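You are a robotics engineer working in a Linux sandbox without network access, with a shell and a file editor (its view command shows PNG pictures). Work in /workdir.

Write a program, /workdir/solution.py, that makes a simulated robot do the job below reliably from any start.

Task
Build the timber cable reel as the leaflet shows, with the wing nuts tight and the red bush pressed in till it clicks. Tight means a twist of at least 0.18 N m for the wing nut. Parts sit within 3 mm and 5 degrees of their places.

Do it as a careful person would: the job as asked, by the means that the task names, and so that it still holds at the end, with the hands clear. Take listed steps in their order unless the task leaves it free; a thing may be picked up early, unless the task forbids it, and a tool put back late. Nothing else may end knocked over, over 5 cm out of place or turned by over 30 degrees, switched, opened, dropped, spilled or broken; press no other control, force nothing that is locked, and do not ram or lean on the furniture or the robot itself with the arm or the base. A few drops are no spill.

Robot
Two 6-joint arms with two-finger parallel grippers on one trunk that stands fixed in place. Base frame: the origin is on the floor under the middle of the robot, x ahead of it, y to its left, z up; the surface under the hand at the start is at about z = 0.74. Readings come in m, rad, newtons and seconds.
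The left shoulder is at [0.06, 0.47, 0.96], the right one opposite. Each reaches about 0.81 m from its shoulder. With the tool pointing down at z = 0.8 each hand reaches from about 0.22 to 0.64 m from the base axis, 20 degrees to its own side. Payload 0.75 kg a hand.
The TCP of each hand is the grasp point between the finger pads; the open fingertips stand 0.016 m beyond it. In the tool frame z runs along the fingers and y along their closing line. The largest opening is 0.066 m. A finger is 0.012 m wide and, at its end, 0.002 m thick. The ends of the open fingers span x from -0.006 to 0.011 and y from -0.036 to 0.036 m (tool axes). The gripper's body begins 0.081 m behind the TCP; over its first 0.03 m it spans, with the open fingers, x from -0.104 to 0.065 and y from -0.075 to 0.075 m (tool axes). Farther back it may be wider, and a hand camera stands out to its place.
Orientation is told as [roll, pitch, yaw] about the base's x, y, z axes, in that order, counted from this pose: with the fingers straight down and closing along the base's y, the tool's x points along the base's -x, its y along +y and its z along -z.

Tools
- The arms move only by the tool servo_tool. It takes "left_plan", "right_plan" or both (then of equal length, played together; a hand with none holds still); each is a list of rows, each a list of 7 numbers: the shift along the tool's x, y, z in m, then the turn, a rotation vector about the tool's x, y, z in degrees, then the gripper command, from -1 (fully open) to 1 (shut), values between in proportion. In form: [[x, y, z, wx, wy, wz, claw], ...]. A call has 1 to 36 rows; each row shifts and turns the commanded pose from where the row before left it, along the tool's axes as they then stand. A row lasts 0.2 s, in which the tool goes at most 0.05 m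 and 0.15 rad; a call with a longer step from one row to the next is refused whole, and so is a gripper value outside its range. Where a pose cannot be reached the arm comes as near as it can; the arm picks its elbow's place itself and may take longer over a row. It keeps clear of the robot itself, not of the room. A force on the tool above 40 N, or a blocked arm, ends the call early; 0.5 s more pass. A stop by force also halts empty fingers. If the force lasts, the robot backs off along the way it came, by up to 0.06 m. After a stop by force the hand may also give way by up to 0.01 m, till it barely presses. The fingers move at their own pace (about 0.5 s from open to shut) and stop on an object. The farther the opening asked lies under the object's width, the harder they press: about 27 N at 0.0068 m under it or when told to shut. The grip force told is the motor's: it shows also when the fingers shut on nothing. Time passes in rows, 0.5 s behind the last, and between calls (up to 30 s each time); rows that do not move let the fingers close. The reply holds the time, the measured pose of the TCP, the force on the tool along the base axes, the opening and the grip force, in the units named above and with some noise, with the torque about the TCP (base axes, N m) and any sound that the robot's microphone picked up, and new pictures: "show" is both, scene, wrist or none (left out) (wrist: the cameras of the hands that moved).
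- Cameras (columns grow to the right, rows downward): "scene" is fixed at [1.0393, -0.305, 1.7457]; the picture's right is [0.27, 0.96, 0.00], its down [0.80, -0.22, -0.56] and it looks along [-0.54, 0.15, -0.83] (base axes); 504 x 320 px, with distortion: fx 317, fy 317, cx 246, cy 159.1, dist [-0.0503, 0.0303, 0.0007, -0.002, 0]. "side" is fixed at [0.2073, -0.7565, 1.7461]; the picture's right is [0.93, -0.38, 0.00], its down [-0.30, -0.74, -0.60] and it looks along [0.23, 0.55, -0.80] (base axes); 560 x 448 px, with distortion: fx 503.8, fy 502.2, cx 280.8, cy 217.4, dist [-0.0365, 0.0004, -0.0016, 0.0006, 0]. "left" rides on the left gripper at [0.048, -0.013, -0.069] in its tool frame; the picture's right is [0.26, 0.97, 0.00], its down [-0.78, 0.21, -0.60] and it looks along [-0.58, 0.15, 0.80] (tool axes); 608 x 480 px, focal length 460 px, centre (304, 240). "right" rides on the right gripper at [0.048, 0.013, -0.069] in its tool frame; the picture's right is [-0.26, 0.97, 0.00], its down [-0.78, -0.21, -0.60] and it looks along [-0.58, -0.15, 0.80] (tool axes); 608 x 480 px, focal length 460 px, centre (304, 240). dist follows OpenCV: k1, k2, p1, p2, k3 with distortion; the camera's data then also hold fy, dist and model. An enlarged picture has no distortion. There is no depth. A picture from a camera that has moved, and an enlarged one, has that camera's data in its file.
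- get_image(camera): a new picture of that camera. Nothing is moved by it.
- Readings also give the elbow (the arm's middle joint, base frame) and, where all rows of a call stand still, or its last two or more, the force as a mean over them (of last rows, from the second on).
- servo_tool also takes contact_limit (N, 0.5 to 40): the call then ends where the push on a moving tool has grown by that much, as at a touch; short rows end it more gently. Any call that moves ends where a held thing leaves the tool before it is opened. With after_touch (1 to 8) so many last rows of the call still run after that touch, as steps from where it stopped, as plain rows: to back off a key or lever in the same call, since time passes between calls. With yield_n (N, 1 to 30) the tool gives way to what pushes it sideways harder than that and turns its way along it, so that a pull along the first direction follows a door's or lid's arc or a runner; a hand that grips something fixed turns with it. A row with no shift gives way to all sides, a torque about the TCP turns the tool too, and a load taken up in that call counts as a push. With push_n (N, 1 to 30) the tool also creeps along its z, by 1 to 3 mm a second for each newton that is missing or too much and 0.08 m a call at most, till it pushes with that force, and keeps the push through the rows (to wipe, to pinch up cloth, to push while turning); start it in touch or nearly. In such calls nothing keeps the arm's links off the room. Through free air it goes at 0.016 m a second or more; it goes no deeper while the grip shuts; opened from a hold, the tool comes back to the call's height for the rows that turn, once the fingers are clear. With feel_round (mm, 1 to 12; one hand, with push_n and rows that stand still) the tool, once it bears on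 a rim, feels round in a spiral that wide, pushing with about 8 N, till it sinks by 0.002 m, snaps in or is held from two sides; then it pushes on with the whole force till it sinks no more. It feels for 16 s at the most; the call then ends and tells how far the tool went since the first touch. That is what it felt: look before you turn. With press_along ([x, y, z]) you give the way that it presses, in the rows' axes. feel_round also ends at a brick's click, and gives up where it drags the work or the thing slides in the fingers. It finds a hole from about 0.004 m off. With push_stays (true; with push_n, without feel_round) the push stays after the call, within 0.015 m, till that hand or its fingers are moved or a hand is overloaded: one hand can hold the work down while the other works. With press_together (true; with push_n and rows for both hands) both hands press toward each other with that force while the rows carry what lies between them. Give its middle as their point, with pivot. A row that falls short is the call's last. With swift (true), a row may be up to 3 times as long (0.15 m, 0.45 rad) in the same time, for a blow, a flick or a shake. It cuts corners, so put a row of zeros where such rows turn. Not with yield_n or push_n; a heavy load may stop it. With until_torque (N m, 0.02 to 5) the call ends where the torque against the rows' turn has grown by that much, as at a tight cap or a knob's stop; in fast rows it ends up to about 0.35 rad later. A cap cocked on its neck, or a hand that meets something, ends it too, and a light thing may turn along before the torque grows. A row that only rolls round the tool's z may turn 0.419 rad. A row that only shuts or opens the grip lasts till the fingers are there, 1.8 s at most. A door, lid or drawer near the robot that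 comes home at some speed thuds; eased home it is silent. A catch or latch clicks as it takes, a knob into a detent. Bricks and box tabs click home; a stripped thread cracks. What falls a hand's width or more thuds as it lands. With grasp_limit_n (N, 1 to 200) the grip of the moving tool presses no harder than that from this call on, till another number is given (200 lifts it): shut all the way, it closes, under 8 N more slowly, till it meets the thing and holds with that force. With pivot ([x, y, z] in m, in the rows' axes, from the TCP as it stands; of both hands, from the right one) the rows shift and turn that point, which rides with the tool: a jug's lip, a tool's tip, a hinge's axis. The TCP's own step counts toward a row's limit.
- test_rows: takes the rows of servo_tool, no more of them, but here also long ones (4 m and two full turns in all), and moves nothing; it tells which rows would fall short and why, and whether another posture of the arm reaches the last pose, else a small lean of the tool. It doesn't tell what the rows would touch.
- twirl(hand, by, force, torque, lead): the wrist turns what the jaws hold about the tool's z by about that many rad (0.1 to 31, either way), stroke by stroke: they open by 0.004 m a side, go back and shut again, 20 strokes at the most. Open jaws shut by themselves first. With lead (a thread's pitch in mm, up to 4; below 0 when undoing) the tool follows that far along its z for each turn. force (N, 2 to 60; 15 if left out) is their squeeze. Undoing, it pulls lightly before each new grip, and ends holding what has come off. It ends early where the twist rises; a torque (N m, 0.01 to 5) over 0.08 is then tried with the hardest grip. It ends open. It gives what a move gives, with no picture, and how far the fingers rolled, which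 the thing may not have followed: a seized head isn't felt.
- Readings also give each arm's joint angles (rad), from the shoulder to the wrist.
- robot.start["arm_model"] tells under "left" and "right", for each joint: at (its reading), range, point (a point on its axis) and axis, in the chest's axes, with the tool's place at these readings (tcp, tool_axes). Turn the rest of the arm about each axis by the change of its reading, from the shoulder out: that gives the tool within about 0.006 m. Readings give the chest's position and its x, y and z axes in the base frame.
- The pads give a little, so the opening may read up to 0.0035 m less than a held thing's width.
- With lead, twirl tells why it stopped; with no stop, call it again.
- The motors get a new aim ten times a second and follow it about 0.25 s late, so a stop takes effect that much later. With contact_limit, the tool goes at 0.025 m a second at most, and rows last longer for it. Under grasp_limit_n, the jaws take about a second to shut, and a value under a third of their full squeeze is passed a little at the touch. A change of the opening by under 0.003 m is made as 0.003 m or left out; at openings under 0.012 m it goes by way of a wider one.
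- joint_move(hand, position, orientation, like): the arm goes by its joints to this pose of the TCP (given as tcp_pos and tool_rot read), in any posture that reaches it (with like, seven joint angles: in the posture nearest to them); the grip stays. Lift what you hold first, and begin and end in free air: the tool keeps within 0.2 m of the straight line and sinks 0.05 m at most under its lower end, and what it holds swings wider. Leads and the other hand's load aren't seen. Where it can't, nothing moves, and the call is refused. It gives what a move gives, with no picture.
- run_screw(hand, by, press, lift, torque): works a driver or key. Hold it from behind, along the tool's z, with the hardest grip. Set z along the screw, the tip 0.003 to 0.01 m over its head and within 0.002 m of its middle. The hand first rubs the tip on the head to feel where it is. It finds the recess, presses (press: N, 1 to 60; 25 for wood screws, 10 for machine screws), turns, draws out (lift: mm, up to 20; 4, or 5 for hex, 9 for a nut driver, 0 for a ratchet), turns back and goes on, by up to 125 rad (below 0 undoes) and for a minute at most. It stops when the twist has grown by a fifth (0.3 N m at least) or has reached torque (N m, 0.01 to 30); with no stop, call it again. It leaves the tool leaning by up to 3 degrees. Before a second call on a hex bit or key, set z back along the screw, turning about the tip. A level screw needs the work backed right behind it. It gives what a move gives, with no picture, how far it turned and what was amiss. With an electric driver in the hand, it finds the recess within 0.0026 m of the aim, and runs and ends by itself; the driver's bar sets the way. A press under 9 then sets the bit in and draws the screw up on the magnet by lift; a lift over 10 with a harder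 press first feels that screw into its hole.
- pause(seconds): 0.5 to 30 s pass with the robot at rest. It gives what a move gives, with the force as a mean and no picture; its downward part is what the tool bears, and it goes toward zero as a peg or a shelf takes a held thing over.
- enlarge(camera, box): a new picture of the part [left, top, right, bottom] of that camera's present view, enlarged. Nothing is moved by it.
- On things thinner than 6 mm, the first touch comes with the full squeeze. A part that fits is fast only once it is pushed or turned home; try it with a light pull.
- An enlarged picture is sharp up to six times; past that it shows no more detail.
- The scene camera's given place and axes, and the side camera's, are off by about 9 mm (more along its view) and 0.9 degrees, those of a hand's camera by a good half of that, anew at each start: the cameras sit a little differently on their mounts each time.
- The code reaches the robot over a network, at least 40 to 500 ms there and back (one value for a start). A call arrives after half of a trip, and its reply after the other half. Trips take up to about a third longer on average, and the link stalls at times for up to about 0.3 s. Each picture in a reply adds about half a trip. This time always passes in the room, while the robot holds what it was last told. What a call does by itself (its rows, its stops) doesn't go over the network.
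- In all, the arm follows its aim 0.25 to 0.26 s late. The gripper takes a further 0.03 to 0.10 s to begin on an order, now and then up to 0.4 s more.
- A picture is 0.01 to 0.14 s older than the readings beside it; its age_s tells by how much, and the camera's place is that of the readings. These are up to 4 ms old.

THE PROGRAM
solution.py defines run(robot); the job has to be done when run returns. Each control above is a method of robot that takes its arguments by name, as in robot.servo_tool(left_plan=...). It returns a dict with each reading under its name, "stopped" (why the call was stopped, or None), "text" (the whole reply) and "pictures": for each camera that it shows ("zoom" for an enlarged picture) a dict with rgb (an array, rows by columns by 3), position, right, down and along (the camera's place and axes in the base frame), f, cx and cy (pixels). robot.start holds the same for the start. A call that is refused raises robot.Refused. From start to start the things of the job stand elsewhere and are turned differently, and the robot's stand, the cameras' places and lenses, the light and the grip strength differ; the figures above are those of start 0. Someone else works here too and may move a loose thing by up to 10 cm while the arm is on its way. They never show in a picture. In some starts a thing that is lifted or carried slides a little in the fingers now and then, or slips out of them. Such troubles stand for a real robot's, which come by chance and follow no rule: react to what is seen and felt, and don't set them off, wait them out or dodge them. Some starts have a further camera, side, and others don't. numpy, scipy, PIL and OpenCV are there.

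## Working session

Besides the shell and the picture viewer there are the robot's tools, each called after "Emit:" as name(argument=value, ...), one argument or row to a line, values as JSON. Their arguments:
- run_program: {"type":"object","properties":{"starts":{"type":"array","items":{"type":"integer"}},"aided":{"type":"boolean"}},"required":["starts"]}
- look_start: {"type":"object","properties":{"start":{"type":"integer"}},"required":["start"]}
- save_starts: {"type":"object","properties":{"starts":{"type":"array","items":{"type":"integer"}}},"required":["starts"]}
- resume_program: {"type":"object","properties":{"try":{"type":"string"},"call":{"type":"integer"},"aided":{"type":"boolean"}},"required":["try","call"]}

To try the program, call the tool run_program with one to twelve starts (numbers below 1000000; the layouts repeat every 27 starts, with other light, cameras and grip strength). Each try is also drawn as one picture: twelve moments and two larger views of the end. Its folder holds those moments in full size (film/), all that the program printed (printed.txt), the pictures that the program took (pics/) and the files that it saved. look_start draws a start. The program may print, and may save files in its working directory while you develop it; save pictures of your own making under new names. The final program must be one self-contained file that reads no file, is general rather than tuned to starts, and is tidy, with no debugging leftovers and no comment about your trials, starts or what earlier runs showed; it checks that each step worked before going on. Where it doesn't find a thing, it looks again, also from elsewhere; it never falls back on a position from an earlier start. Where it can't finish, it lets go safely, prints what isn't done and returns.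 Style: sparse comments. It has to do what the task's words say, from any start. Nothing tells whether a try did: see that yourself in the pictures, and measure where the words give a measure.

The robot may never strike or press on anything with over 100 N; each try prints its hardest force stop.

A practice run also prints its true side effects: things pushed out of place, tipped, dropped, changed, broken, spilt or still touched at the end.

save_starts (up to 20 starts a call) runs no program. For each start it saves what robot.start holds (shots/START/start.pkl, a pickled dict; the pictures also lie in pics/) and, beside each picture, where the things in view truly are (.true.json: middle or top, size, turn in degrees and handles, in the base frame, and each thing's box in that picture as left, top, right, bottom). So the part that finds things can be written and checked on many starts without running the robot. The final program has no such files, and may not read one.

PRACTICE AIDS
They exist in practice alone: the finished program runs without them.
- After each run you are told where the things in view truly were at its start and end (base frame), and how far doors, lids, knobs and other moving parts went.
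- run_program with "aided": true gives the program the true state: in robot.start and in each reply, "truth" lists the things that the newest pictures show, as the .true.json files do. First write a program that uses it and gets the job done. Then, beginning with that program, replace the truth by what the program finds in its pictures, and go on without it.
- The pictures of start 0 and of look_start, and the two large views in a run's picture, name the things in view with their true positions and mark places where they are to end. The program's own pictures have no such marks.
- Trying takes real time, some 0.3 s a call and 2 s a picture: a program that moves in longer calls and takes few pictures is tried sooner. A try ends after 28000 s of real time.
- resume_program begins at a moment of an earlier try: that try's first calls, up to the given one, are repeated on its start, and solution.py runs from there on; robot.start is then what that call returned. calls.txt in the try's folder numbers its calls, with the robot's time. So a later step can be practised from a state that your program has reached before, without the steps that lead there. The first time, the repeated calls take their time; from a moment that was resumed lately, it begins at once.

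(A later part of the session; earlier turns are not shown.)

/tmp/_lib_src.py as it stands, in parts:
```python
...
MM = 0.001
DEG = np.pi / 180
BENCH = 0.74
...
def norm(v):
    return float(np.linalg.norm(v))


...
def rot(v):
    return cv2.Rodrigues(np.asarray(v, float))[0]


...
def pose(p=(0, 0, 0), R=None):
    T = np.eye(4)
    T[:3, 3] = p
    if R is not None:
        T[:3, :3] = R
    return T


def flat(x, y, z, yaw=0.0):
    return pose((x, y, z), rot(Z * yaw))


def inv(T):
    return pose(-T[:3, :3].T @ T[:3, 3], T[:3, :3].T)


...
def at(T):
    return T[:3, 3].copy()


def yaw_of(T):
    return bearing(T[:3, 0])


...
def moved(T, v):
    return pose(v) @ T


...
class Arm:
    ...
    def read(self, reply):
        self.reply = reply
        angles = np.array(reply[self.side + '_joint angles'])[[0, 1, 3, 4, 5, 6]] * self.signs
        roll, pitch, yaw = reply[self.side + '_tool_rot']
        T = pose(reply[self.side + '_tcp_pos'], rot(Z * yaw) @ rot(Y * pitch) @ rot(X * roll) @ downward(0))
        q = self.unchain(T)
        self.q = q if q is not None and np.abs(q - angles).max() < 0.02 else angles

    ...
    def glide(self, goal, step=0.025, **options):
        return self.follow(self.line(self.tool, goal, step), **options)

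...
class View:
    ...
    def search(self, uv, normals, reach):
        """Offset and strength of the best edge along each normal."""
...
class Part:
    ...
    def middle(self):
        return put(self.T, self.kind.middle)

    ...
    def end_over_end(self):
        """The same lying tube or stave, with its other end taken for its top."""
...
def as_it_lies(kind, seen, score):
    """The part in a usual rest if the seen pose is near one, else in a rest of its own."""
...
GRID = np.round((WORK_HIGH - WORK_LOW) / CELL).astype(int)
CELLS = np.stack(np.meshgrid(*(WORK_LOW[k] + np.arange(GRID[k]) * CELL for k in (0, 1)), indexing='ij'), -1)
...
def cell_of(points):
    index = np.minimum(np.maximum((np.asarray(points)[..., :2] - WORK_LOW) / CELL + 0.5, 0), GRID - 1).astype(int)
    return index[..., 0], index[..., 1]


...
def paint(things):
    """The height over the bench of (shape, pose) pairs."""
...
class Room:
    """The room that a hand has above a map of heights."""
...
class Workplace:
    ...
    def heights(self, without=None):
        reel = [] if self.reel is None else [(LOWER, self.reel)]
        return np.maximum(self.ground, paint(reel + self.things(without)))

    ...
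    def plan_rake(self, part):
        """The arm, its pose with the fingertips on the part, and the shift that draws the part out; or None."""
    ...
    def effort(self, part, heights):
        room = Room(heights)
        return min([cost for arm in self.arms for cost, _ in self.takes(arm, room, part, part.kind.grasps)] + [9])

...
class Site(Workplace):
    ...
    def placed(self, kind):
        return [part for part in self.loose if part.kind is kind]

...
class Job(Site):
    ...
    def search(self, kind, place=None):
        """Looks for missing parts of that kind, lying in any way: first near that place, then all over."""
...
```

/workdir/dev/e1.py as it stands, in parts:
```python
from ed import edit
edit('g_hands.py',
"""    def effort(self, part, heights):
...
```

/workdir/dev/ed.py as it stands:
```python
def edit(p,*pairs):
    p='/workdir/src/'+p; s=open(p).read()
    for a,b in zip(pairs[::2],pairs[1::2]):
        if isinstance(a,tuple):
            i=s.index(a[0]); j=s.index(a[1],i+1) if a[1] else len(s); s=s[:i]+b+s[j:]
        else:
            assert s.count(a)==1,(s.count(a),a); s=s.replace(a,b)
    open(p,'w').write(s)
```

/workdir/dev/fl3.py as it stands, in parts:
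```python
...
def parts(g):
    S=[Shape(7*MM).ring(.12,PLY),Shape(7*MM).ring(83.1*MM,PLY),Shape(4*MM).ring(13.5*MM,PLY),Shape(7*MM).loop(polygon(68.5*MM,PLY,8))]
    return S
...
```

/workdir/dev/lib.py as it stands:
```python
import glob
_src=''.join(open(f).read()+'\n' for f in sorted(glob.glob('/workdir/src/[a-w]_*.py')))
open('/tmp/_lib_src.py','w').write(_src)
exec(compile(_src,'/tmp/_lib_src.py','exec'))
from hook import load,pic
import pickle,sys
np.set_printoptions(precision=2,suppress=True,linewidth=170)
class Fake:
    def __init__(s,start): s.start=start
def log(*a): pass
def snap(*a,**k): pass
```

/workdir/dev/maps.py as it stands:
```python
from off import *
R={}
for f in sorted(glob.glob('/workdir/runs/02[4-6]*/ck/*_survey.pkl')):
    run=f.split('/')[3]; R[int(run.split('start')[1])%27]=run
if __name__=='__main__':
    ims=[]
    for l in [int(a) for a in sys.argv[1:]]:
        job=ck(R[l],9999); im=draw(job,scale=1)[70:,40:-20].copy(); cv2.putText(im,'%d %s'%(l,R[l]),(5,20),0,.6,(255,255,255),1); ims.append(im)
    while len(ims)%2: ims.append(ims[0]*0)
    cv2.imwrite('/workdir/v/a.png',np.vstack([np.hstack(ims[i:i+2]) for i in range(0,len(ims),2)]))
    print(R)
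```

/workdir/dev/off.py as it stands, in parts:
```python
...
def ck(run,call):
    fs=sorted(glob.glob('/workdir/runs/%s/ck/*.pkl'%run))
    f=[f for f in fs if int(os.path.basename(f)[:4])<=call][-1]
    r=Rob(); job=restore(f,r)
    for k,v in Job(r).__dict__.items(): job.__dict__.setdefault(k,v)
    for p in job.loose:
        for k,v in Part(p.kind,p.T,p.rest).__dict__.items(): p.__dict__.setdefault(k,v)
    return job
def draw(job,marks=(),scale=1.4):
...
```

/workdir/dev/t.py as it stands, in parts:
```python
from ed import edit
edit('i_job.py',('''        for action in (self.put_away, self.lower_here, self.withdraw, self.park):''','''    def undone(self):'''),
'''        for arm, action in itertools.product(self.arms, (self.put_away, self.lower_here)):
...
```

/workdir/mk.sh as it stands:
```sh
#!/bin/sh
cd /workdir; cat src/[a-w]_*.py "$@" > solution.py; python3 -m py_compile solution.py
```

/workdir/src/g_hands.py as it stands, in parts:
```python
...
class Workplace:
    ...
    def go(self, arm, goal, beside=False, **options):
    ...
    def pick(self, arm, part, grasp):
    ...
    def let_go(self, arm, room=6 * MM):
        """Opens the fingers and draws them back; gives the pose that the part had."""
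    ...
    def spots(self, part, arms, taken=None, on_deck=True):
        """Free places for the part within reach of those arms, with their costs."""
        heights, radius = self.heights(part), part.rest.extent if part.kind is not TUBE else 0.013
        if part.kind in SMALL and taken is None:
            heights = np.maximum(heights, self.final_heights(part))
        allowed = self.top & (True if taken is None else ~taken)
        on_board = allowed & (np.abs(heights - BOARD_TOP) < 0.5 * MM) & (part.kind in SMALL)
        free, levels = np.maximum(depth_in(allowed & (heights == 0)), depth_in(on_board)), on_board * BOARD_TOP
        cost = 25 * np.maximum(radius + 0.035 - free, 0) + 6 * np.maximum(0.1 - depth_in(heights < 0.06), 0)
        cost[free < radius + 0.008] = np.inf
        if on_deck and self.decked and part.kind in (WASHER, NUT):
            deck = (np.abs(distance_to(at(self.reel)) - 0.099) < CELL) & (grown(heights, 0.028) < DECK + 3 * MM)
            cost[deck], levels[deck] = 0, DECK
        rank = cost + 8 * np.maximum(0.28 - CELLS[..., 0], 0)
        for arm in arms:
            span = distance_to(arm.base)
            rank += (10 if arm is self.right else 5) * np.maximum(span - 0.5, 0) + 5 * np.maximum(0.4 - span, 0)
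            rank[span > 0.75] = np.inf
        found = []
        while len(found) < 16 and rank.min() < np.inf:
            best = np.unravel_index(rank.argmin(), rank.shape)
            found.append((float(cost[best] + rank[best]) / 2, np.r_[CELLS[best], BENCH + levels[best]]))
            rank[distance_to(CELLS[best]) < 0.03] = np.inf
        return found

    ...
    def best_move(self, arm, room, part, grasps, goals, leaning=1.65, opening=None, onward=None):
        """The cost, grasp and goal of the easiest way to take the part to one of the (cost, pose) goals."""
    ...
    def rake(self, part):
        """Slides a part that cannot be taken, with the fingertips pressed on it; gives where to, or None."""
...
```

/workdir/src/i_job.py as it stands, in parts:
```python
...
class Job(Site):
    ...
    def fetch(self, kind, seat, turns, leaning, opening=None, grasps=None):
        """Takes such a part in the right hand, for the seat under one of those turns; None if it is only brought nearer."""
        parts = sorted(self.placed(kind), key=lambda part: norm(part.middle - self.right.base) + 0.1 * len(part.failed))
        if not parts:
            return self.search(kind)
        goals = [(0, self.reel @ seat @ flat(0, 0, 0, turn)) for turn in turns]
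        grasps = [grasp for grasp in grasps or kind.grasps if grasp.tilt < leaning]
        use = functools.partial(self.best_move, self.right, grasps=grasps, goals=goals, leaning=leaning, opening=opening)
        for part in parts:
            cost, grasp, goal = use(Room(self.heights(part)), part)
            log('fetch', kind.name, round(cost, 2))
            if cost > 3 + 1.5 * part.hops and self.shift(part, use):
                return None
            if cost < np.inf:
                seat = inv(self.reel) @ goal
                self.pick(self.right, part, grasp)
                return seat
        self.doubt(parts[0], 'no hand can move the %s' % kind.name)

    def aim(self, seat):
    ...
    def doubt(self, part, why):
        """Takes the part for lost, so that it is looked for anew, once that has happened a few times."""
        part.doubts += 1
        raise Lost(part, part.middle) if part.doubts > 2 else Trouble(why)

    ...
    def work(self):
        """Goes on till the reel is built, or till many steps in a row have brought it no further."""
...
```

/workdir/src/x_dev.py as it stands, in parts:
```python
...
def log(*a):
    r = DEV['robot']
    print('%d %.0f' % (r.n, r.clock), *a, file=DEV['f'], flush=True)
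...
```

View /workdir/v/a.png

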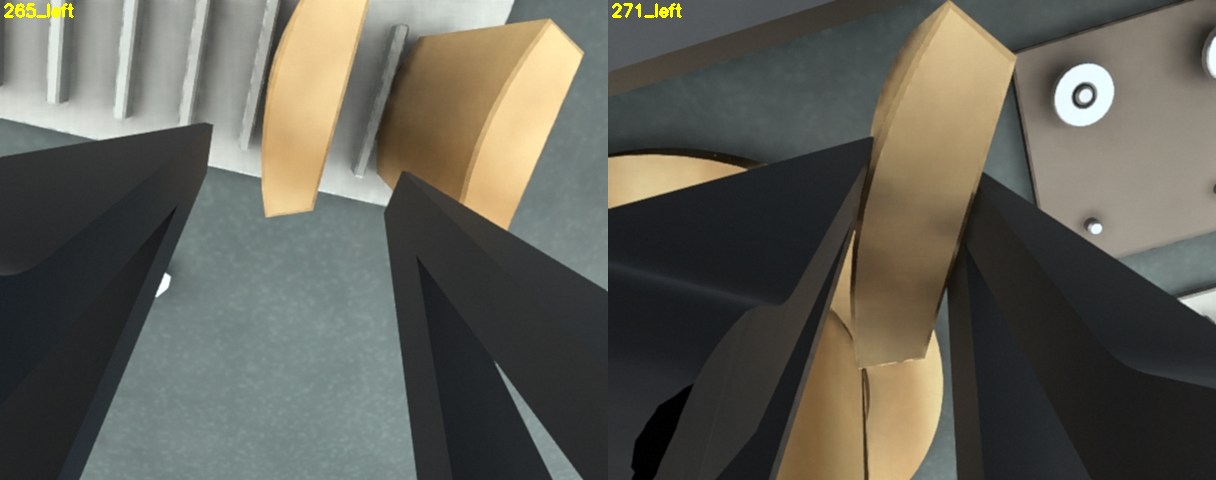

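View /workdir/runs/036_start317/film.png

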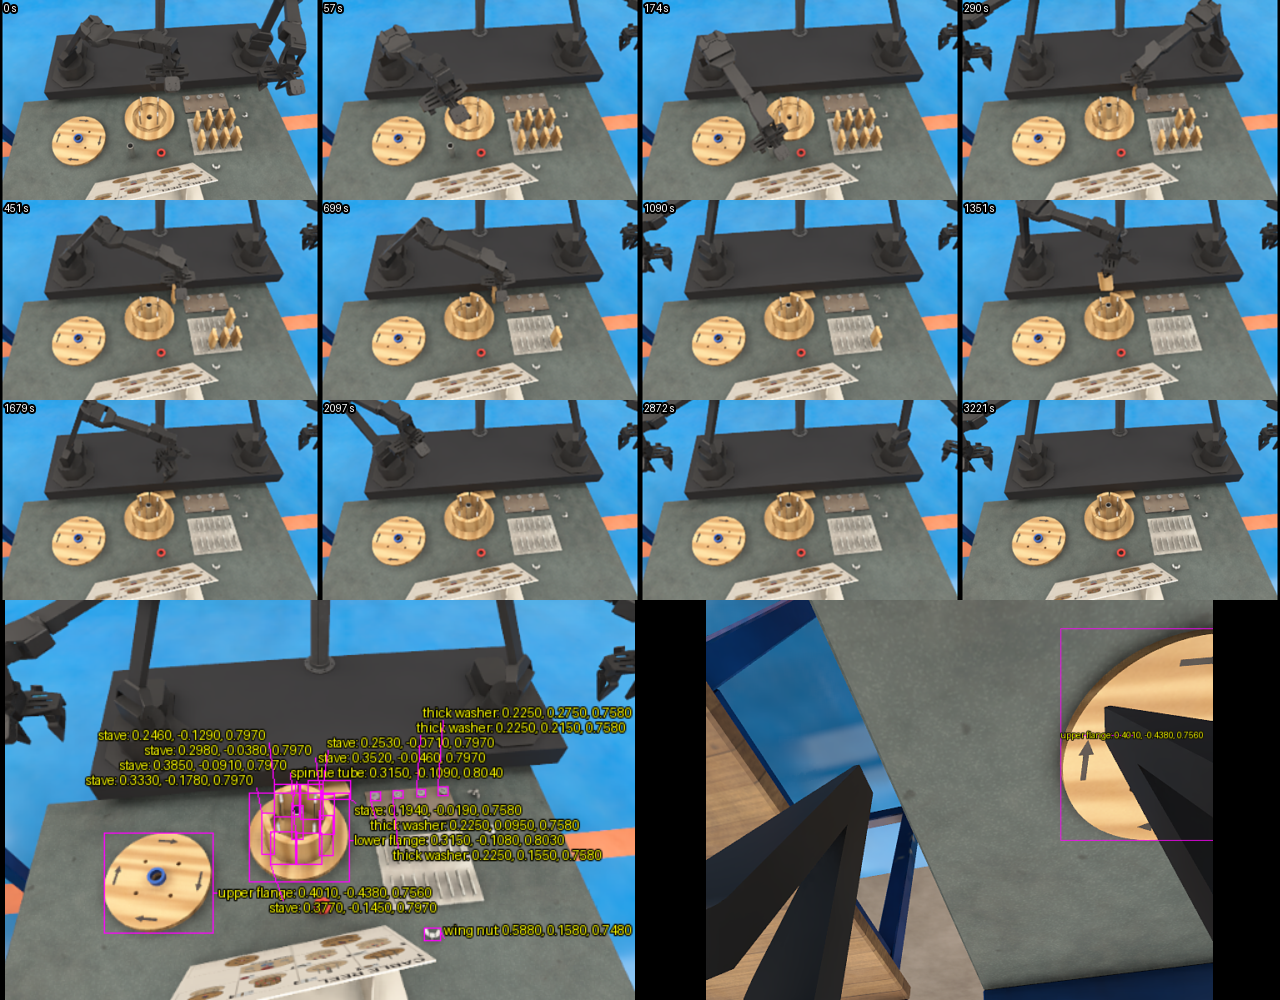

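```bash
cd /workdir/dev; cat > t4.py <<'E'
from off import *
import lib, collections
lib.log=lambda *a:print('   ',*a)
exec(open('t2.py').read().split('for run,call')[0].split("lib.log=lambda *a:None")[1])
np.set_printoptions(precision=2,suppress=True)
job=ck('031_start128',290)
print(len(job.built),at(job.reel),[ (p.kind.name,p.middle) for p in job.loose if p.kind is STAVE])
job.reel=moved(job.reel,np.array([.315,-.108,BENCH])-at(job.reel))
job.loose=[p for p in job.loose if p.kind is not STAVE]
ims=[]
for yaw,tilt,c in ((100,8,(0.194,-0.019,.758)),(80,8,(0.194,-0.019,.758)),(0,0,(0.19,0.03,.748)),(45,0,(0.19,0.03,.748)),(90,0,(0.185,0.03,.748))):
    T=pose(c,rot(Z*yaw*DEG)@rot(Y*tilt*DEG)@rot(Y*np.pi/2))@pose(-STAVE.middle)
    part=as_it_lies(STAVE,T,1); job.loose.append(part)
    print(yaw,part.middle,'effort',job.effort(part,job.heights(part)), job.effort(part.end_over_end(),job.heights(part)))
    t=time.time(); pl=job.plan_rake(part); print(time.time()-t)
    marks=[]
    if pl:
        marks=[at(pl[1]),part.middle+pl[2]]
        T=part.T; part.T=moved(T,pl[2]); print('   after', job.effort(part,job.heights(part)), job.effort(part.end_over_end(),job.heights(part))); part.T=T
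    r0=job.reel
    for d in ((.03,0),(.02,-.04),(.05,-.05)):
        job.reel=moved(r0,np.r_[d,0]); print('   reel',d,job.effort(part,job.heights(part)), job.effort(part.end_over_end(),job.heights(part)), job.plan_rake(part) is not None)
    job.reel=r0
    im=draw(job,marks,1)
    c=np.array(cell_of(part.middle)); r,cc=GRID[0]-1-c[0],GRID[1]-1-c[1]
    im=np.pad(im,((130,130),(130,130),(0,0)))[r-90:r+170,cc:cc+260]; ims.append(im)
    job.loose.remove(part)
cv2.imwrite('/workdir/v/a.png',np.hstack(ims))
E
python3 t4.py
```

```text
7 [ 0.31 -0.11  0.74] [('stave', array([0.21, 0.02, 0.79])), ('stave', array([0.49, 0.26, 0.8 ]))]
100 [ 0.19 -0.02  0.76] effort 9 9
    rake left stave [229.65   7.09 758.25] [-0.43 -0.51 -0.74] [ 0. 20.  0.] 0.6
7.159855604171753
   after 9 9
    rake left stave [210.62  10.93 770.69] [-0.26  0.   -0.97] [45.96 45.96  0.  ] -0.67
   reel (0.03, 0) 9 9 True
    rake left stave [210.62  10.93 770.69] [-0.26  0.   -0.97] [60.62 35.    0.  ] -1.06
   reel (0.02, -0.04) 9 9 True
    rake left stave [210.62  -3.71 772.69] [-0.26  0.   -0.97] [67.61 18.12  0.  ] -1.23
   reel (0.05, -0.05) 9 9 True
80 [ 0.19 -0.02  0.76] effort 9 9
    rake left stave [217.59  16.17 767.61] [-0.51 -0.43 -0.74] [45.96 45.96  0.  ] -0.32
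7.154094457626343
   after 9 9
    rake left stave [217.59  16.17 767.61] [-0.51 -0.43 -0.74] [56.29 32.5   0.  ] -0.65
   reel (0.03, 0) 9 9 True
    rake left stave [203.08  -1.39 771.18] [-0.47 -0.17 -0.87] [60.62 35.    0.  ] -1.16
   reel (0.02, -0.04) 9 9 True
    rake left stave [203.38  -4.89 771.18] [-0.49  0.09 -0.87] [62.79 16.82  0.  ] -1.33
   reel (0.05, -0.05) 9 9 True
0 [0.19 0.03 0.75] effort 9 9
    rake left stave [210.81  44.64 764.44] [-0.26  0.   -0.97] [62.79 16.82  0.  ] -1.03
6.711642265319824
   after 9 9
    rake left stave [210.81  30.   764.44] [-0.26  0.   -0.97] [57.96 15.53  0.  ] -1.18
   reel (0.03, 0) 2.8534222927309627 9 True
    rake left stave [219.64  32.38 758.93] [-0.49 -0.09 -0.87] [ 67.61 -18.12   0.  ] -1.58
   reel (0.02, -0.04) 2.653422292730963 9 True
    rake right stave [219.85  30.   758.93] [-0.5   0.   -0.87] [ 67.61 -18.12   0.  ] -1.68
   reel (0.05, -0.05) 2.653422292730963 9 True
45 [0.19 0.03 0.75] effort 9 9
    rake left stave [208.47  45.49 761.36] [-0.58 -0.33 -0.74] [65.  0.  0.] -1.01
7.7052321434021
   after 9 9
    rake left stave [207.79  43.73 762.93] [-0.47 -0.17 -0.87] [70.  0.  0.] -1.27
   reel (0.03, 0) 9 9 True
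    rake left stave [215.13  41.41 758.93] [-0.5   0.   -0.87] [ 67.61 -18.12   0.  ] -1.6
   reel (0.02, -0.04) 9 9 True
    rake left stave [215.13  41.41 758.93] [-0.5   0.   -0.87] [ 67.61 -18.12   0.  ] -1.71
   reel (0.05, -0.05) 9 9 True
90 [0.18 0.03 0.75] effort 9 9
    rake left stave [206.71  50.21 761.36] [-0.58 -0.33 -0.74] [ 43.47 -11.65   0.  ] -0.61
9.596184253692627
   after 9 9
    rake left stave [206.71  50.21 761.36] [-0.58 -0.33 -0.74] [ 62.79 -16.82   0.  ] -1.05
   reel (0.03, 0) 9 9 True
    rake left stave [206.33  47.31 762.93] [-0.49 -0.09 -0.87] [ 62.79 -16.82   0.  ] -1.49
   reel (0.02, -0.04) 9 9 True
    rake right stave [212.53  41.44 758.93] [-0.47  0.17 -0.87] [ 67.61 -18.12   0.  ] -1.66
   reel (0.05, -0.05) 9 9 True
```

```bash
cd /workdir; python3 - <<'E'
import glob,re,collections,numpy as np
D=collections.defaultdict(list)
for f in sorted(glob.glob('keep/0[23][0-9]_start*/dbg.txt')):
    run=int(f.split('/')[1][:3]); s=int(f.split('start')[1].split('/')[0])
    if run<28: continue
    kind=None
    for l in open(f):
        m=re.search(r' pick (\w+) ([a-z ]+) \[',l)
        if m: kind=m.group(2)
        m=re.search(r' set (\w+) \[(.*?)\]',l)
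        if m: D[s%27].append((kind,tuple(int(round(float(x)/10)) for x in m.group(2).split()[:2])))
for k in sorted(D):
    print(k,[(a[0][:3],a[1],n) for a,n in collections.Counter(D[k]).most_common() if a[1][0]<31])
E
cat dev/dry.py
```

```text
0 [('was', (30, -15), 2), ('was', (29, 2), 2)]
1 [('sta', (24, -2), 9), ('sta', (23, -2), 5), ('win', (29, 13), 1)]
2 [('sta', (28, -9), 12), ('win', (28, -9), 1)]
3 []
4 [('was', (28, 3), 2)]
5 [('was', (28, 1), 1)]
6 [('sta', (27, 5), 4), ('sta', (28, 6), 2), ('sta', (28, 5), 2)]
7 [('sta', (28, -5), 7), ('was', (28, -3), 2), ('win', (30, -3), 1), ('win', (30, 8), 1)]
8 [('was', (30, 3), 2), ('was', (30, -15), 1), ('was', (29, 0), 1), ('was', (30, 1), 1), ('win', (30, -1), 1)]
9 [('sta', (30, 2), 16), ('was', (29, -14), 3), ('was', (30, -9), 2), ('was', (28, -14), 1), ('win', (29, -8), 1), ('win', (30, -8), 1), ('win', (29, -9), 1)]
10 [('sta', (28, -4), 14), ('sta', (28, -5), 2), ('was', (28, -2), 2), ('win', (28, -4), 2)]
11 [('was', (29, -14), 2), ('was', (30, 3), 1), ('win', (29, 3), 1)]
12 [('tub', (30, -4), 2), ('was', (30, -2), 1)]
13 [('sta', (26, -3), 8)]
14 [('sta', (28, 7), 8), ('sta', (28, 6), 8), ('was', (28, -2), 5), ('was', (30, -3), 4), ('win', (29, -3), 2), ('win', (28, 9), 2), ('win', (30, -3), 2), ('win', (27, -2), 1), ('win', (28, -2), 1), ('win', (28, -3), 1), ('win', (27, -3), 1), ('win', (28, -4), 1), ('tub', (25, 3), 1), ('win', (29, -5), 1)]
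15 [('sta', (27, 1), 8), ('was', (27, 2), 2), ('was', (26, 1), 1), ('win', (26, 0), 1)]
16 [('sta', (27, -1), 8), ('was', (29, -14), 2), ('was', (28, 2), 1)]
17 [('was', (28, -5), 1)]
18 [('sta', (28, -9), 5), ('sta', (28, -10), 1)]
19 [('sta', (28, -4), 7), ('was', (28, -2), 1)]
20 [('sta', (22, 2), 7), ('was', (30, -1), 3), ('sta', (22, 3), 1), ('win', (30, -1), 1)]
21 [('sta', (28, -9), 5), ('sta', (28, -11), 2)]
22 []
23 [('was', (30, -15), 2)]
24 []
25 [('was', (30, -9), 3), ('was', (30, -10), 1), ('win', (29, -10), 1)]
26 [('was', (30, 3), 2)]
"""Kinematic dry run of the planner over survey checkpoints."""
from maps import *
import off,lib,multiprocessing,traceback
EV=[]
def _log(*a):
    if a[0] in('pick','set','TROUBLE','fetch','shift','site','drag'): EV.append(a)
lib.log=_log
def follow(s,path,**k):
    path=list(path); s.parked=False
    for q in path:
        if meets_trunk(s.chain(q)[0],s.opening or s._w): EV.append(('TRUNK',s.side,at(s.true(q))*1e3)); break
    if path: s.q=path[-1]
    return True
Arm.follow=follow; Arm.send=lambda s,*a,**k:True; Arm._w=0.007
Arm.width=property(lambda s: s.opening if s.opening>0 else s._w)
Arm.twist=property(lambda s:0.0)
Arm.settle=lambda s,*a,**k:0
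def dip(s,point,z,*a): s.q=s.dipped(point,z); return z
Arm.dip=dip
def press(s,goal,*a): s.glide(goal); return 0
Arm.press=press
def td(s,goal,w): s.line_up(goal,PADS); s.q=s.solve(goal,-.06)
Arm.touch_down=td
def roll(s,a,*x,**k): s.q=s.q+ROLL*a; return True
Arm.roll=roll; Arm.look=lambda s:True
_pick=Job.pick
def pick(s,arm,part,grasp): arm._w=grasp.width-1.5*MM; return _pick(s,arm,part,grasp)
Job.pick=pick
_drag=Job.drag
def drag(s,t): s.right._w=.007; return _drag(s,t)
Job.drag=drag
Job.see=lambda s,v,part,*a:part.T
Job.see_reel=lambda s,*a,**k:s.reel
Job.see_held=lambda s,arm,v:(None,None)
Job.confirm=lambda s,*a:None
Job.find_reel=lambda s:s.view_of(s.right,at(s.reel),.36)
def aside(s,seat):
    if s.view_of(s.left, at(s.reel) + Z * 0.07, 0.36, lean=0.6, beside=True) is None: EV.append(('NOASIDE',))
    return s.reel@seat@inv(s.right.held)
Job.aim_from_aside=aside
def start_nut(s,seat):
    arm=s.right; seats = [moved(seat, Z * THREAD) @ flat(0, 0, 0, turn) for turn in TURNS]
    seat = min(seats, key=lambda seat: abs(arm.unchain(s.reel @ seat @ inv(arm.held))[5] + FIRST_TURN / 2))
    g=s.approach(seat,Z*.025); arm.line_up(g,at(arm.held)); return seat
Job.start_nut=start_nut
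def wind(s,nut):
    arm=s.right; nut.T,arm.opening=s.reel@nut.begun,BY_WINGS.opening
    s.go(arm,s.by_wings(nut)@BACK); arm.glide(s.by_wings(nut)); arm.glide(arm.raised(arm.tool@BACK,0)); s.record(nut,moved(nut.begun,-Z*THREAD))
Job.wind=wind
Job.press_home=lambda s,b:s.record(b,b.begun)
def scatter(job,rng,kinds):
    for p in job.loose:
        if p.kind in kinds:
            h=job.heights(p); free=depth_in(job.top&(h==0))
            for _ in range(500):
                if p.kind is NUT: xy=np.array([rng.uniform(.24,.7),rng.uniform(-.5,.45)])
                else: xy=p.middle[:2]+heading(rng.uniform(0,7))[:2]*rng.uniform(.03,.1)
                if free[cell_of(xy)]>(p.rest.extent+2*MM) and min(norm(xy-a.base[:2]) for a in job.arms)<.68 and xy[0]>.23:
                    p.T=flat(*xy,BENCH,rng.uniform(0,7))@p.rest.T; break
def one(arg):
    l,seed=arg; del EV[:]; job=ck(R[l],9999) if l!=17 else ck('029_start125',41); t=time.process_time()
    for a in job.arms: a.parked=False
    if seed: scatter(job,np.random.default_rng(seed*100+l),(NUT,BUSH,TUBE) if seed%2==0 else (NUT,))
    err=None
    try:
        for i in range(90):
            if not job.step(): break
        else: raise Trouble('loop')
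    except Exception as e:
        err=repr(e) if isinstance(e,Trouble) else traceback.format_exc()
        os.chdir('/tmp'); save(job,'/tmp/dry_%d_%d.pkl'%(l,seed))
    picks=[e for e in EV if e[0]=='pick']
    out='%2d/%d built %2d picks %s cpu %.0f'%(l,seed,len(job.built),' '.join('%s%d'%(k.name[:2],sum(e[2]==k.name for e in picks)) for k in KINDS),time.process_time()-t)
    out+=' '+str([e for e in EV if e[0] in('TRUNK','NOASIDE')][:2] or '')
    if err: out+=' '+err+str([(p.kind.name[:4],np.round(p.middle[:2],3).tolist()) for p in job.loose if p.kind.name in err])
    if os.environ.get('V'): out+='\n'+'\n'.join(' '.join(map(str,e)) for e in EV)
    return out
if __name__=='__main__':
    seeds=[int(s) for s in sys.argv[1].split(',')]; ls=[int(a) for a in sys.argv[2:]] or sorted(R)
    with multiprocessing.Pool(2) as P:
        for o in P.imap(one,[(l,s) for s in seeds for l in ls]): print(o,flush=True)
```

```bash
cd /workdir/dev; cat maps.py | head -30; cat > t5.py <<'E'
from maps import *
import lib
lib.log=lambda *a:None
np.set_printoptions(precision=2,suppress=True)
for l in sorted(R):
    job=ck(R[l],9999) if l!=17 else ck('029_start125',41)
    out=[]
    for p in job.loose:
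        if p.kind in (NUT,BUSH,TUBE):
            d=min(norm((p.middle-a.base)[:2]) for a in job.arms)
            if d>.6: out.append('%s %.3f %s e%.1f'%(p.kind.name[:4],d,p.middle[:2],job.effort(p,paint([])+job.ground)))
    print(l,out)
E
python3 t5.py
```

```text
from off import *
R={}
for f in sorted(glob.glob('/workdir/runs/02[4-6]*/ck/*_survey.pkl')):
    run=f.split('/')[3]; R[int(run.split('start')[1])%27]=run
if __name__=='__main__':
    ims=[]
    for l in [int(a) for a in sys.argv[1:]]:
        job=ck(R[l],9999); im=draw(job,scale=1)[70:,40:-20].copy(); cv2.putText(im,'%d %s'%(l,R[l]),(5,20),0,.6,(255,255,255),1); ims.append(im)
    while len(ims)%2: ims.append(ims[0]*0)
    cv2.imwrite('/workdir/v/a.png',np.vstack([np.hstack(ims[i:i+2]) for i in range(0,len(ims),2)]))
    print(R)
0 []
1 ['wing 0.713 [0.66 0.08] e3.9']
2 ['wing 0.609 [0.61 0.21] e1.6']
3 []
4 ['wing 0.688 [0.67 0.15] e2.4']
5 []
6 []
7 ['wing 0.609 [0.62 0.23] e0.1', 'wing 0.673 [0.62 0.1 ] e2.3']
8 ['wing 0.611 [0.66 0.36] e1.6']
9 []
10 ['wing 0.670 [ 0.59 -0.06] e2.1']
11 ['wing 0.694 [ 0.62 -0.06] e2.6', 'wing 0.625 [0.66 0.31] e0.3']
12 []
13 ['wing 0.652 [0.66 0.22] e0.4']
14 ['tube 0.654 [ 0.58 -0.07] e0.3', 'wing 0.602 [0.57 0.16] e1.6', 'wing 0.611 [0.66 0.36] e0.1']
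15 ['wing 0.611 [0.51 0.06] e2.3']
16 ['wing 0.661 [0.6  0.09] e1.8']
17 ['wing 0.720 [ 0.64 -0.04] e6.7']
18 []
19 []
20 ['wing 0.623 [0.59 0.14] e0.1']
21 []
22 ['wing 0.643 [0.67 0.28] e1.4']
23 ['wing 0.693 [0.69 0.19] e2.8', 'wing 0.633 [0.63 0.2 ] e0.5']
24 ['wing 0.636 [0.67 0.29] e1.6']
25 []
26 []
```

```bash
cd /workdir/dev; cat > t6.py <<'E'
from off import *
ims=[]
for run,call in (('032_start206',300),('032_start260',300),('031_start179',300)):
    job=ck(run,call); part=max(job.placed(NUT),key=lambda p:p.middle[0])
    im=draw(job,[],1)
    c=np.array(cell_of(part.middle)); r,cc=GRID[0]-1-c[0],GRID[1]-1-c[1]
    im=np.pad(im,((70,70),(70,70),(0,0)))[r:r+140,cc:cc+140]; ims.append(cv2.resize(im,None,fx=4,fy=4,interpolation=cv2.INTER_NEAREST))
cv2.imwrite('/workdir/v/a.png',np.hstack(ims))
E
python3 t6.py
```

```text
(no output)
```

View /workdir/v/a.png

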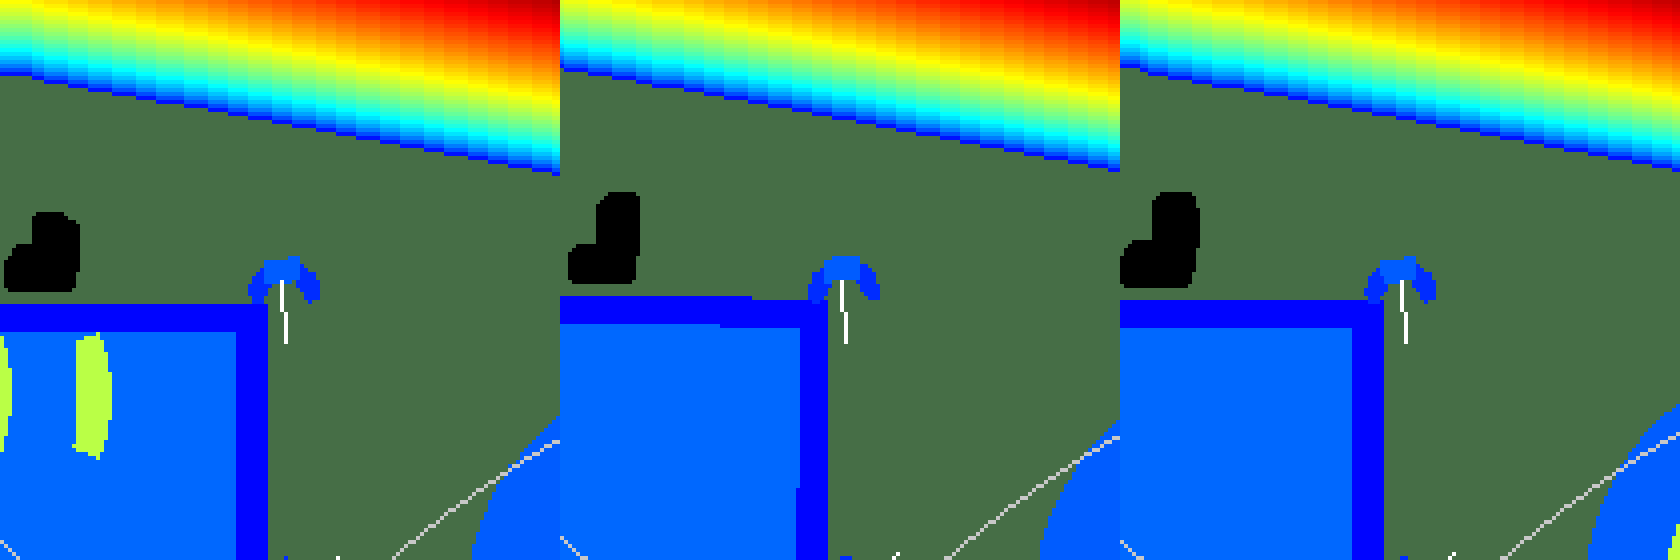

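```bash
cd /workdir/dev; python3 - <<'E'
from ed import edit
edit('i_job.py',"""        self.doubt(parts[0], 'no hand can move the %s' % kind.name)
""","""        place = self.rake(parts[0]) if parts[0].doubts == 2 else None
        if place is None:
            self.doubt(parts[0], 'no hand can move the %s' % kind.name)
        self.find_again(parts[0], place)

    def find_again(self, part, place):
        self.loose.remove(part)
        self.search(part.kind, place)
""")
edit('g_hands.py',"""        rank = cost + 8 * np.maximum(0.28 - CELLS[..., 0], 0)
""","""        rank = cost + 8 * np.maximum(0.28 - CELLS[..., 0], 0) + 30 * np.maximum(0.26 - CELLS[..., 0], 0)
""")
E
cat > ../src/y_exp.py <<'E'

def experiment(job):
    arm = job.right
    part = min(job.placed(STAVE), key=lambda p: p.middle[0])
    room = Room(job.heights(part))
    goals = [(0, flat(0.205, 0.035, BENCH + 6 * MM, a * DEG) @ pose(R=rot(Y * 22 * DEG))) for a in (-100, -105, -110)]
    cost, grasp, goal = job.best_move(arm, room, part, STAVE.grasps, goals)
    log('drop', cost)
    job.pick(arm, part, grasp)
    tool = goal @ inv(arm.held)
    job.go(arm, moved(tool, Z * 0.03))
    arm.glide(tool, 0.01)
    job.let_go(arm, 20 * MM)
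    job.find_again(part, np.array([0.2, -0.02, 0.75]))
    def stop(seat): raise KeyboardInterrupt
    job.__class__.fit_upper = lambda s, seat: stop(seat)
    job.__class__.free_hemmed_in = lambda s: False
    job.loose = [p for p in job.loose if p.kind is not STAVE or p.middle[0] < 0.3]
    job.__class__.missing = lambda s, kind: 1 - len(s.placed(kind)) if kind is STAVE else 0
    job.__class__.lower_in = lambda s, *a, **k: stop(0)
    print(job.work())
E
cat > t7.py <<'E'
from off import *
job=ck('031_start128',284); arm=job.right
part = min(job.placed(STAVE), key=lambda p: p.middle[0]); print(part.middle)
room = Room(job.heights(part))
goals = [(0, flat(0.205, 0.035, BENCH + 6 * MM, a * DEG) @ pose(R=rot(Y * 22 * DEG))) for a in (-100, -105, -110)]
print(job.best_move(arm, room, part, STAVE.grasps, goals))
E
python3 t7.py; echo "031_start128 284" > resume.txt; cd ..; grep -n -E "^ *(28[0-9]|29[0-9]) " runs/031_start128/calls.txt | cut -c1-120; grep -n "^284 " keep/031_start128/dbg.txt | head -3; ./mk.sh src/x_dev.py src/y_exp.py
```

```text
[0.21 0.02 0.79]
(inf, None, None)
280:280 642.7 s servo_tool
281:281 643.5 s servo_tool
282:282 644.4 s servo_tool
283:283 645.6 s servo_tool
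284:284 647.0 s servo_tool
285:285 652.5 s servo_tool
286:286 658.6 s servo_tool
287:287 659.8 s servo_tool
288:288 660.6 s servo_tool
289:289 662.0 s servo_tool
290:290 662.8 s servo_tool
291:291 663.6 s servo_tool
292:292 664.9 s servo_tool
293:293 666.3 s servo_tool
294:294 672.0 s servo_tool
295:295 673.7 s servo_tool
296:296 674.5 s servo_tool
297:297 675.3 s servo_tool
298:298 676.1 s servo_tool
299:299 677.3 s servo_tool
243:284 647 === step 7 cpu 60 pics 76
244:284 647 fetch stave 0.57
245:284 647 pick right stave [214.9  23.6 740. ] tilt 15 q [1.2 0.8 1.1 0.3 1.3 1.1]
```

```bash
cd /workdir/dev; cat > t7.py <<'E'
from off import *
job=ck('031_start128',284); arm=job.right
part = min(job.placed(STAVE), key=lambda p: p.middle[0]); print(part.middle, at(job.reel), yaw_of(part.T)/DEG)
room = Room(job.heights(part))
for x in (0.205,0.215,0.225,.235):
  for y in (0.03,0.045):
    for a in (-100,-115,-130,-150):
      goals = [(0, flat(x, y, BENCH + 6 * MM, (a+f) * DEG) @ pose(R=rot(Y * s*17 * DEG))) for f,s in ((0,1),(180,-1))]
      c=job.best_move(arm, room, part, STAVE.grasps, goals)
      print(x,y,a,round(c[0],2), c[1] and round(c[1].tilt/DEG))
E
python3 t7.py
```

```text
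[0.21 0.02 0.79] [ 0.31 -0.11  0.74] 90.13765896097391
0.205 0.03 -100 inf None
0.205 0.03 -115 inf None
0.205 0.03 -130 inf None
0.205 0.03 -150 inf None
0.205 0.045 -100 inf None
0.205 0.045 -115 inf None
0.205 0.045 -130 inf None
0.205 0.045 -150 inf None
0.215 0.03 -100 0.27 15
0.215 0.03 -115 inf None
0.215 0.03 -130 inf None
0.215 0.03 -150 inf None
0.215 0.045 -100 0.27 15
0.215 0.045 -115 0.87 30
0.215 0.045 -130 inf None
0.215 0.045 -150 inf None
0.225 0.03 -100 0.27 15
0.225 0.03 -115 0.28 15
0.225 0.03 -130 inf None
0.225 0.03 -150 inf None
0.225 0.045 -100 0.27 15
0.225 0.045 -115 0.28 15
0.225 0.045 -130 inf None
0.225 0.045 -150 inf None
0.235 0.03 -100 0.47 15
0.235 0.03 -115 0.28 15
0.235 0.03 -130 2.2 30
0.235 0.03 -150 inf None
0.235 0.045 -100 0.47 15
0.235 0.045 -115 0.28 15
0.235 0.045 -130 2.2 30
0.235 0.045 -150 inf None
```

```bash
cd /workdir; python3 - <<'E'
s=open('src/y_exp.py').read()
s=s.replace("goals = [(0, flat(0.205, 0.035, BENCH + 6 * MM, a * DEG) @ pose(R=rot(Y * 22 * DEG))) for a in (-100, -105, -110)]",
"goals = [(0, flat(0.215, 0.045, BENCH + 6 * MM, (-115 + f) * DEG) @ pose(R=rot(Y * s * 17 * DEG))) for f, s in ((0, 1), (180, -1))]")
open('src/y_exp.py','w').write(s)
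E
./mk.sh src/x_dev.py src/y_exp.py
```

```text
(no output)
```

Emit:
resume_program(
  try="031_start128",
  call=284,
)

```text
start 128: the program ran to its end; ended at 969 s after 89 calls; force stops 0; side effects: reel stave3 is still touched; picture: runs/037_start128/film.png
truly, at the start (base frame, m): lower flange middle [0.316, -0.107, 0.803], turned -8.0 degrees; spindle tube middle [0.499, -0.197, 0.797], turned -65.0 degrees; upper flange middle [0.401, -0.438, 0.756], turned -100.0 degrees; stave middle [0.385, 0.107, 0.796], turned -90.0 degrees; stave middle [0.385, 0.159, 0.796], turned -90.0 degrees; stave middle [0.385, 0.211, 0.796], turned -90.0 degrees; stave middle [0.385, 0.263, 0.796], turned -90.0 degrees; stave middle [0.48, 0.107, 0.796], turned -90.0 degrees; stave middle [0.48, 0.159, 0.796], turned -90.0 degrees; stave middle [0.48, 0.211, 0.796], turned -90.0 degrees; stave middle [0.48, 0.263, 0.796], turned -90.0 degrees; thick washer middle [0.225, 0.095, 0.758], turned -90.0 degrees; thick washer middle [0.225, 0.155, 0.758], turned -90.0 degrees; thick washer middle [0.225, 0.215, 0.758], turned -90.0 degrees; thick washer middle [0.225, 0.275, 0.758], turned -90.0 degrees; wing nut middle [0.588, 0.158, 0.748], turned -103.0 degrees
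truly, at the end (base frame, m): lower flange middle [0.316, -0.108, 0.803], turned -8.0 degrees; spindle tube middle [0.316, -0.108, 0.804], turned -69.0 degrees; upper flange middle [0.401, -0.438, 0.756], turned -100.0 degrees; stave middle [0.333, -0.177, 0.797], turned -75.0 degrees; stave middle [0.377, -0.145, 0.797], turned -30.0 degrees; stave middle [0.298, -0.037, 0.797], turned 105.0 degrees; stave middle [0.498, -0.027, 0.82], turned -88.0 degrees; stave middle [0.385, -0.089, 0.797], turned 14.0 degrees; stave middle [0.352, -0.045, 0.797], turned 60.0 degrees; stave middle [0.253, -0.072, 0.797], turned 150.0 degrees; stave middle [0.48, 0.263, 0.796], turned -90.0 degrees; thick washer middle [0.225, 0.095, 0.758], turned -90.0 degrees; thick washer middle [0.225, 0.155, 0.758], turned -90.0 degrees; thick washer middle [0.225, 0.215, 0.758], turned -90.0 degrees; thick washer middle [0.225, 0.275, 0.758], turned -90.0 degrees; wing nut middle [0.588, 0.158, 0.748], turned -103.0 degrees
key [ 444.9 -582.6] 647.0
/workdir/runs/031_start128/ck/0284_0.4448_-0.5829.pkl
Setback: no hand can move the stave.
Setback: no hand can move the stave.
Setback: no hand can move the stave.
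Setback: no hand can move the stave.
Setback: no hand can move the stave.
Setback: no hand can move the stave.
Setback: the stave was lost from sight.
le "solution.py", line 2761, in <lambda>
    job.__class__.lower_in = lambda s, *a, **k: stop(0)
                                                ~~~~^^^
  File "solution.py", line 2756, in stop
    def stop(seat): raise KeyboardInterrupt
                    ^^^^^^^^^^^^^^^^^^^^^^^
KeyboardInterrupt

built 7 calls 373 pics 26 cpu 114 clock 968.8
```

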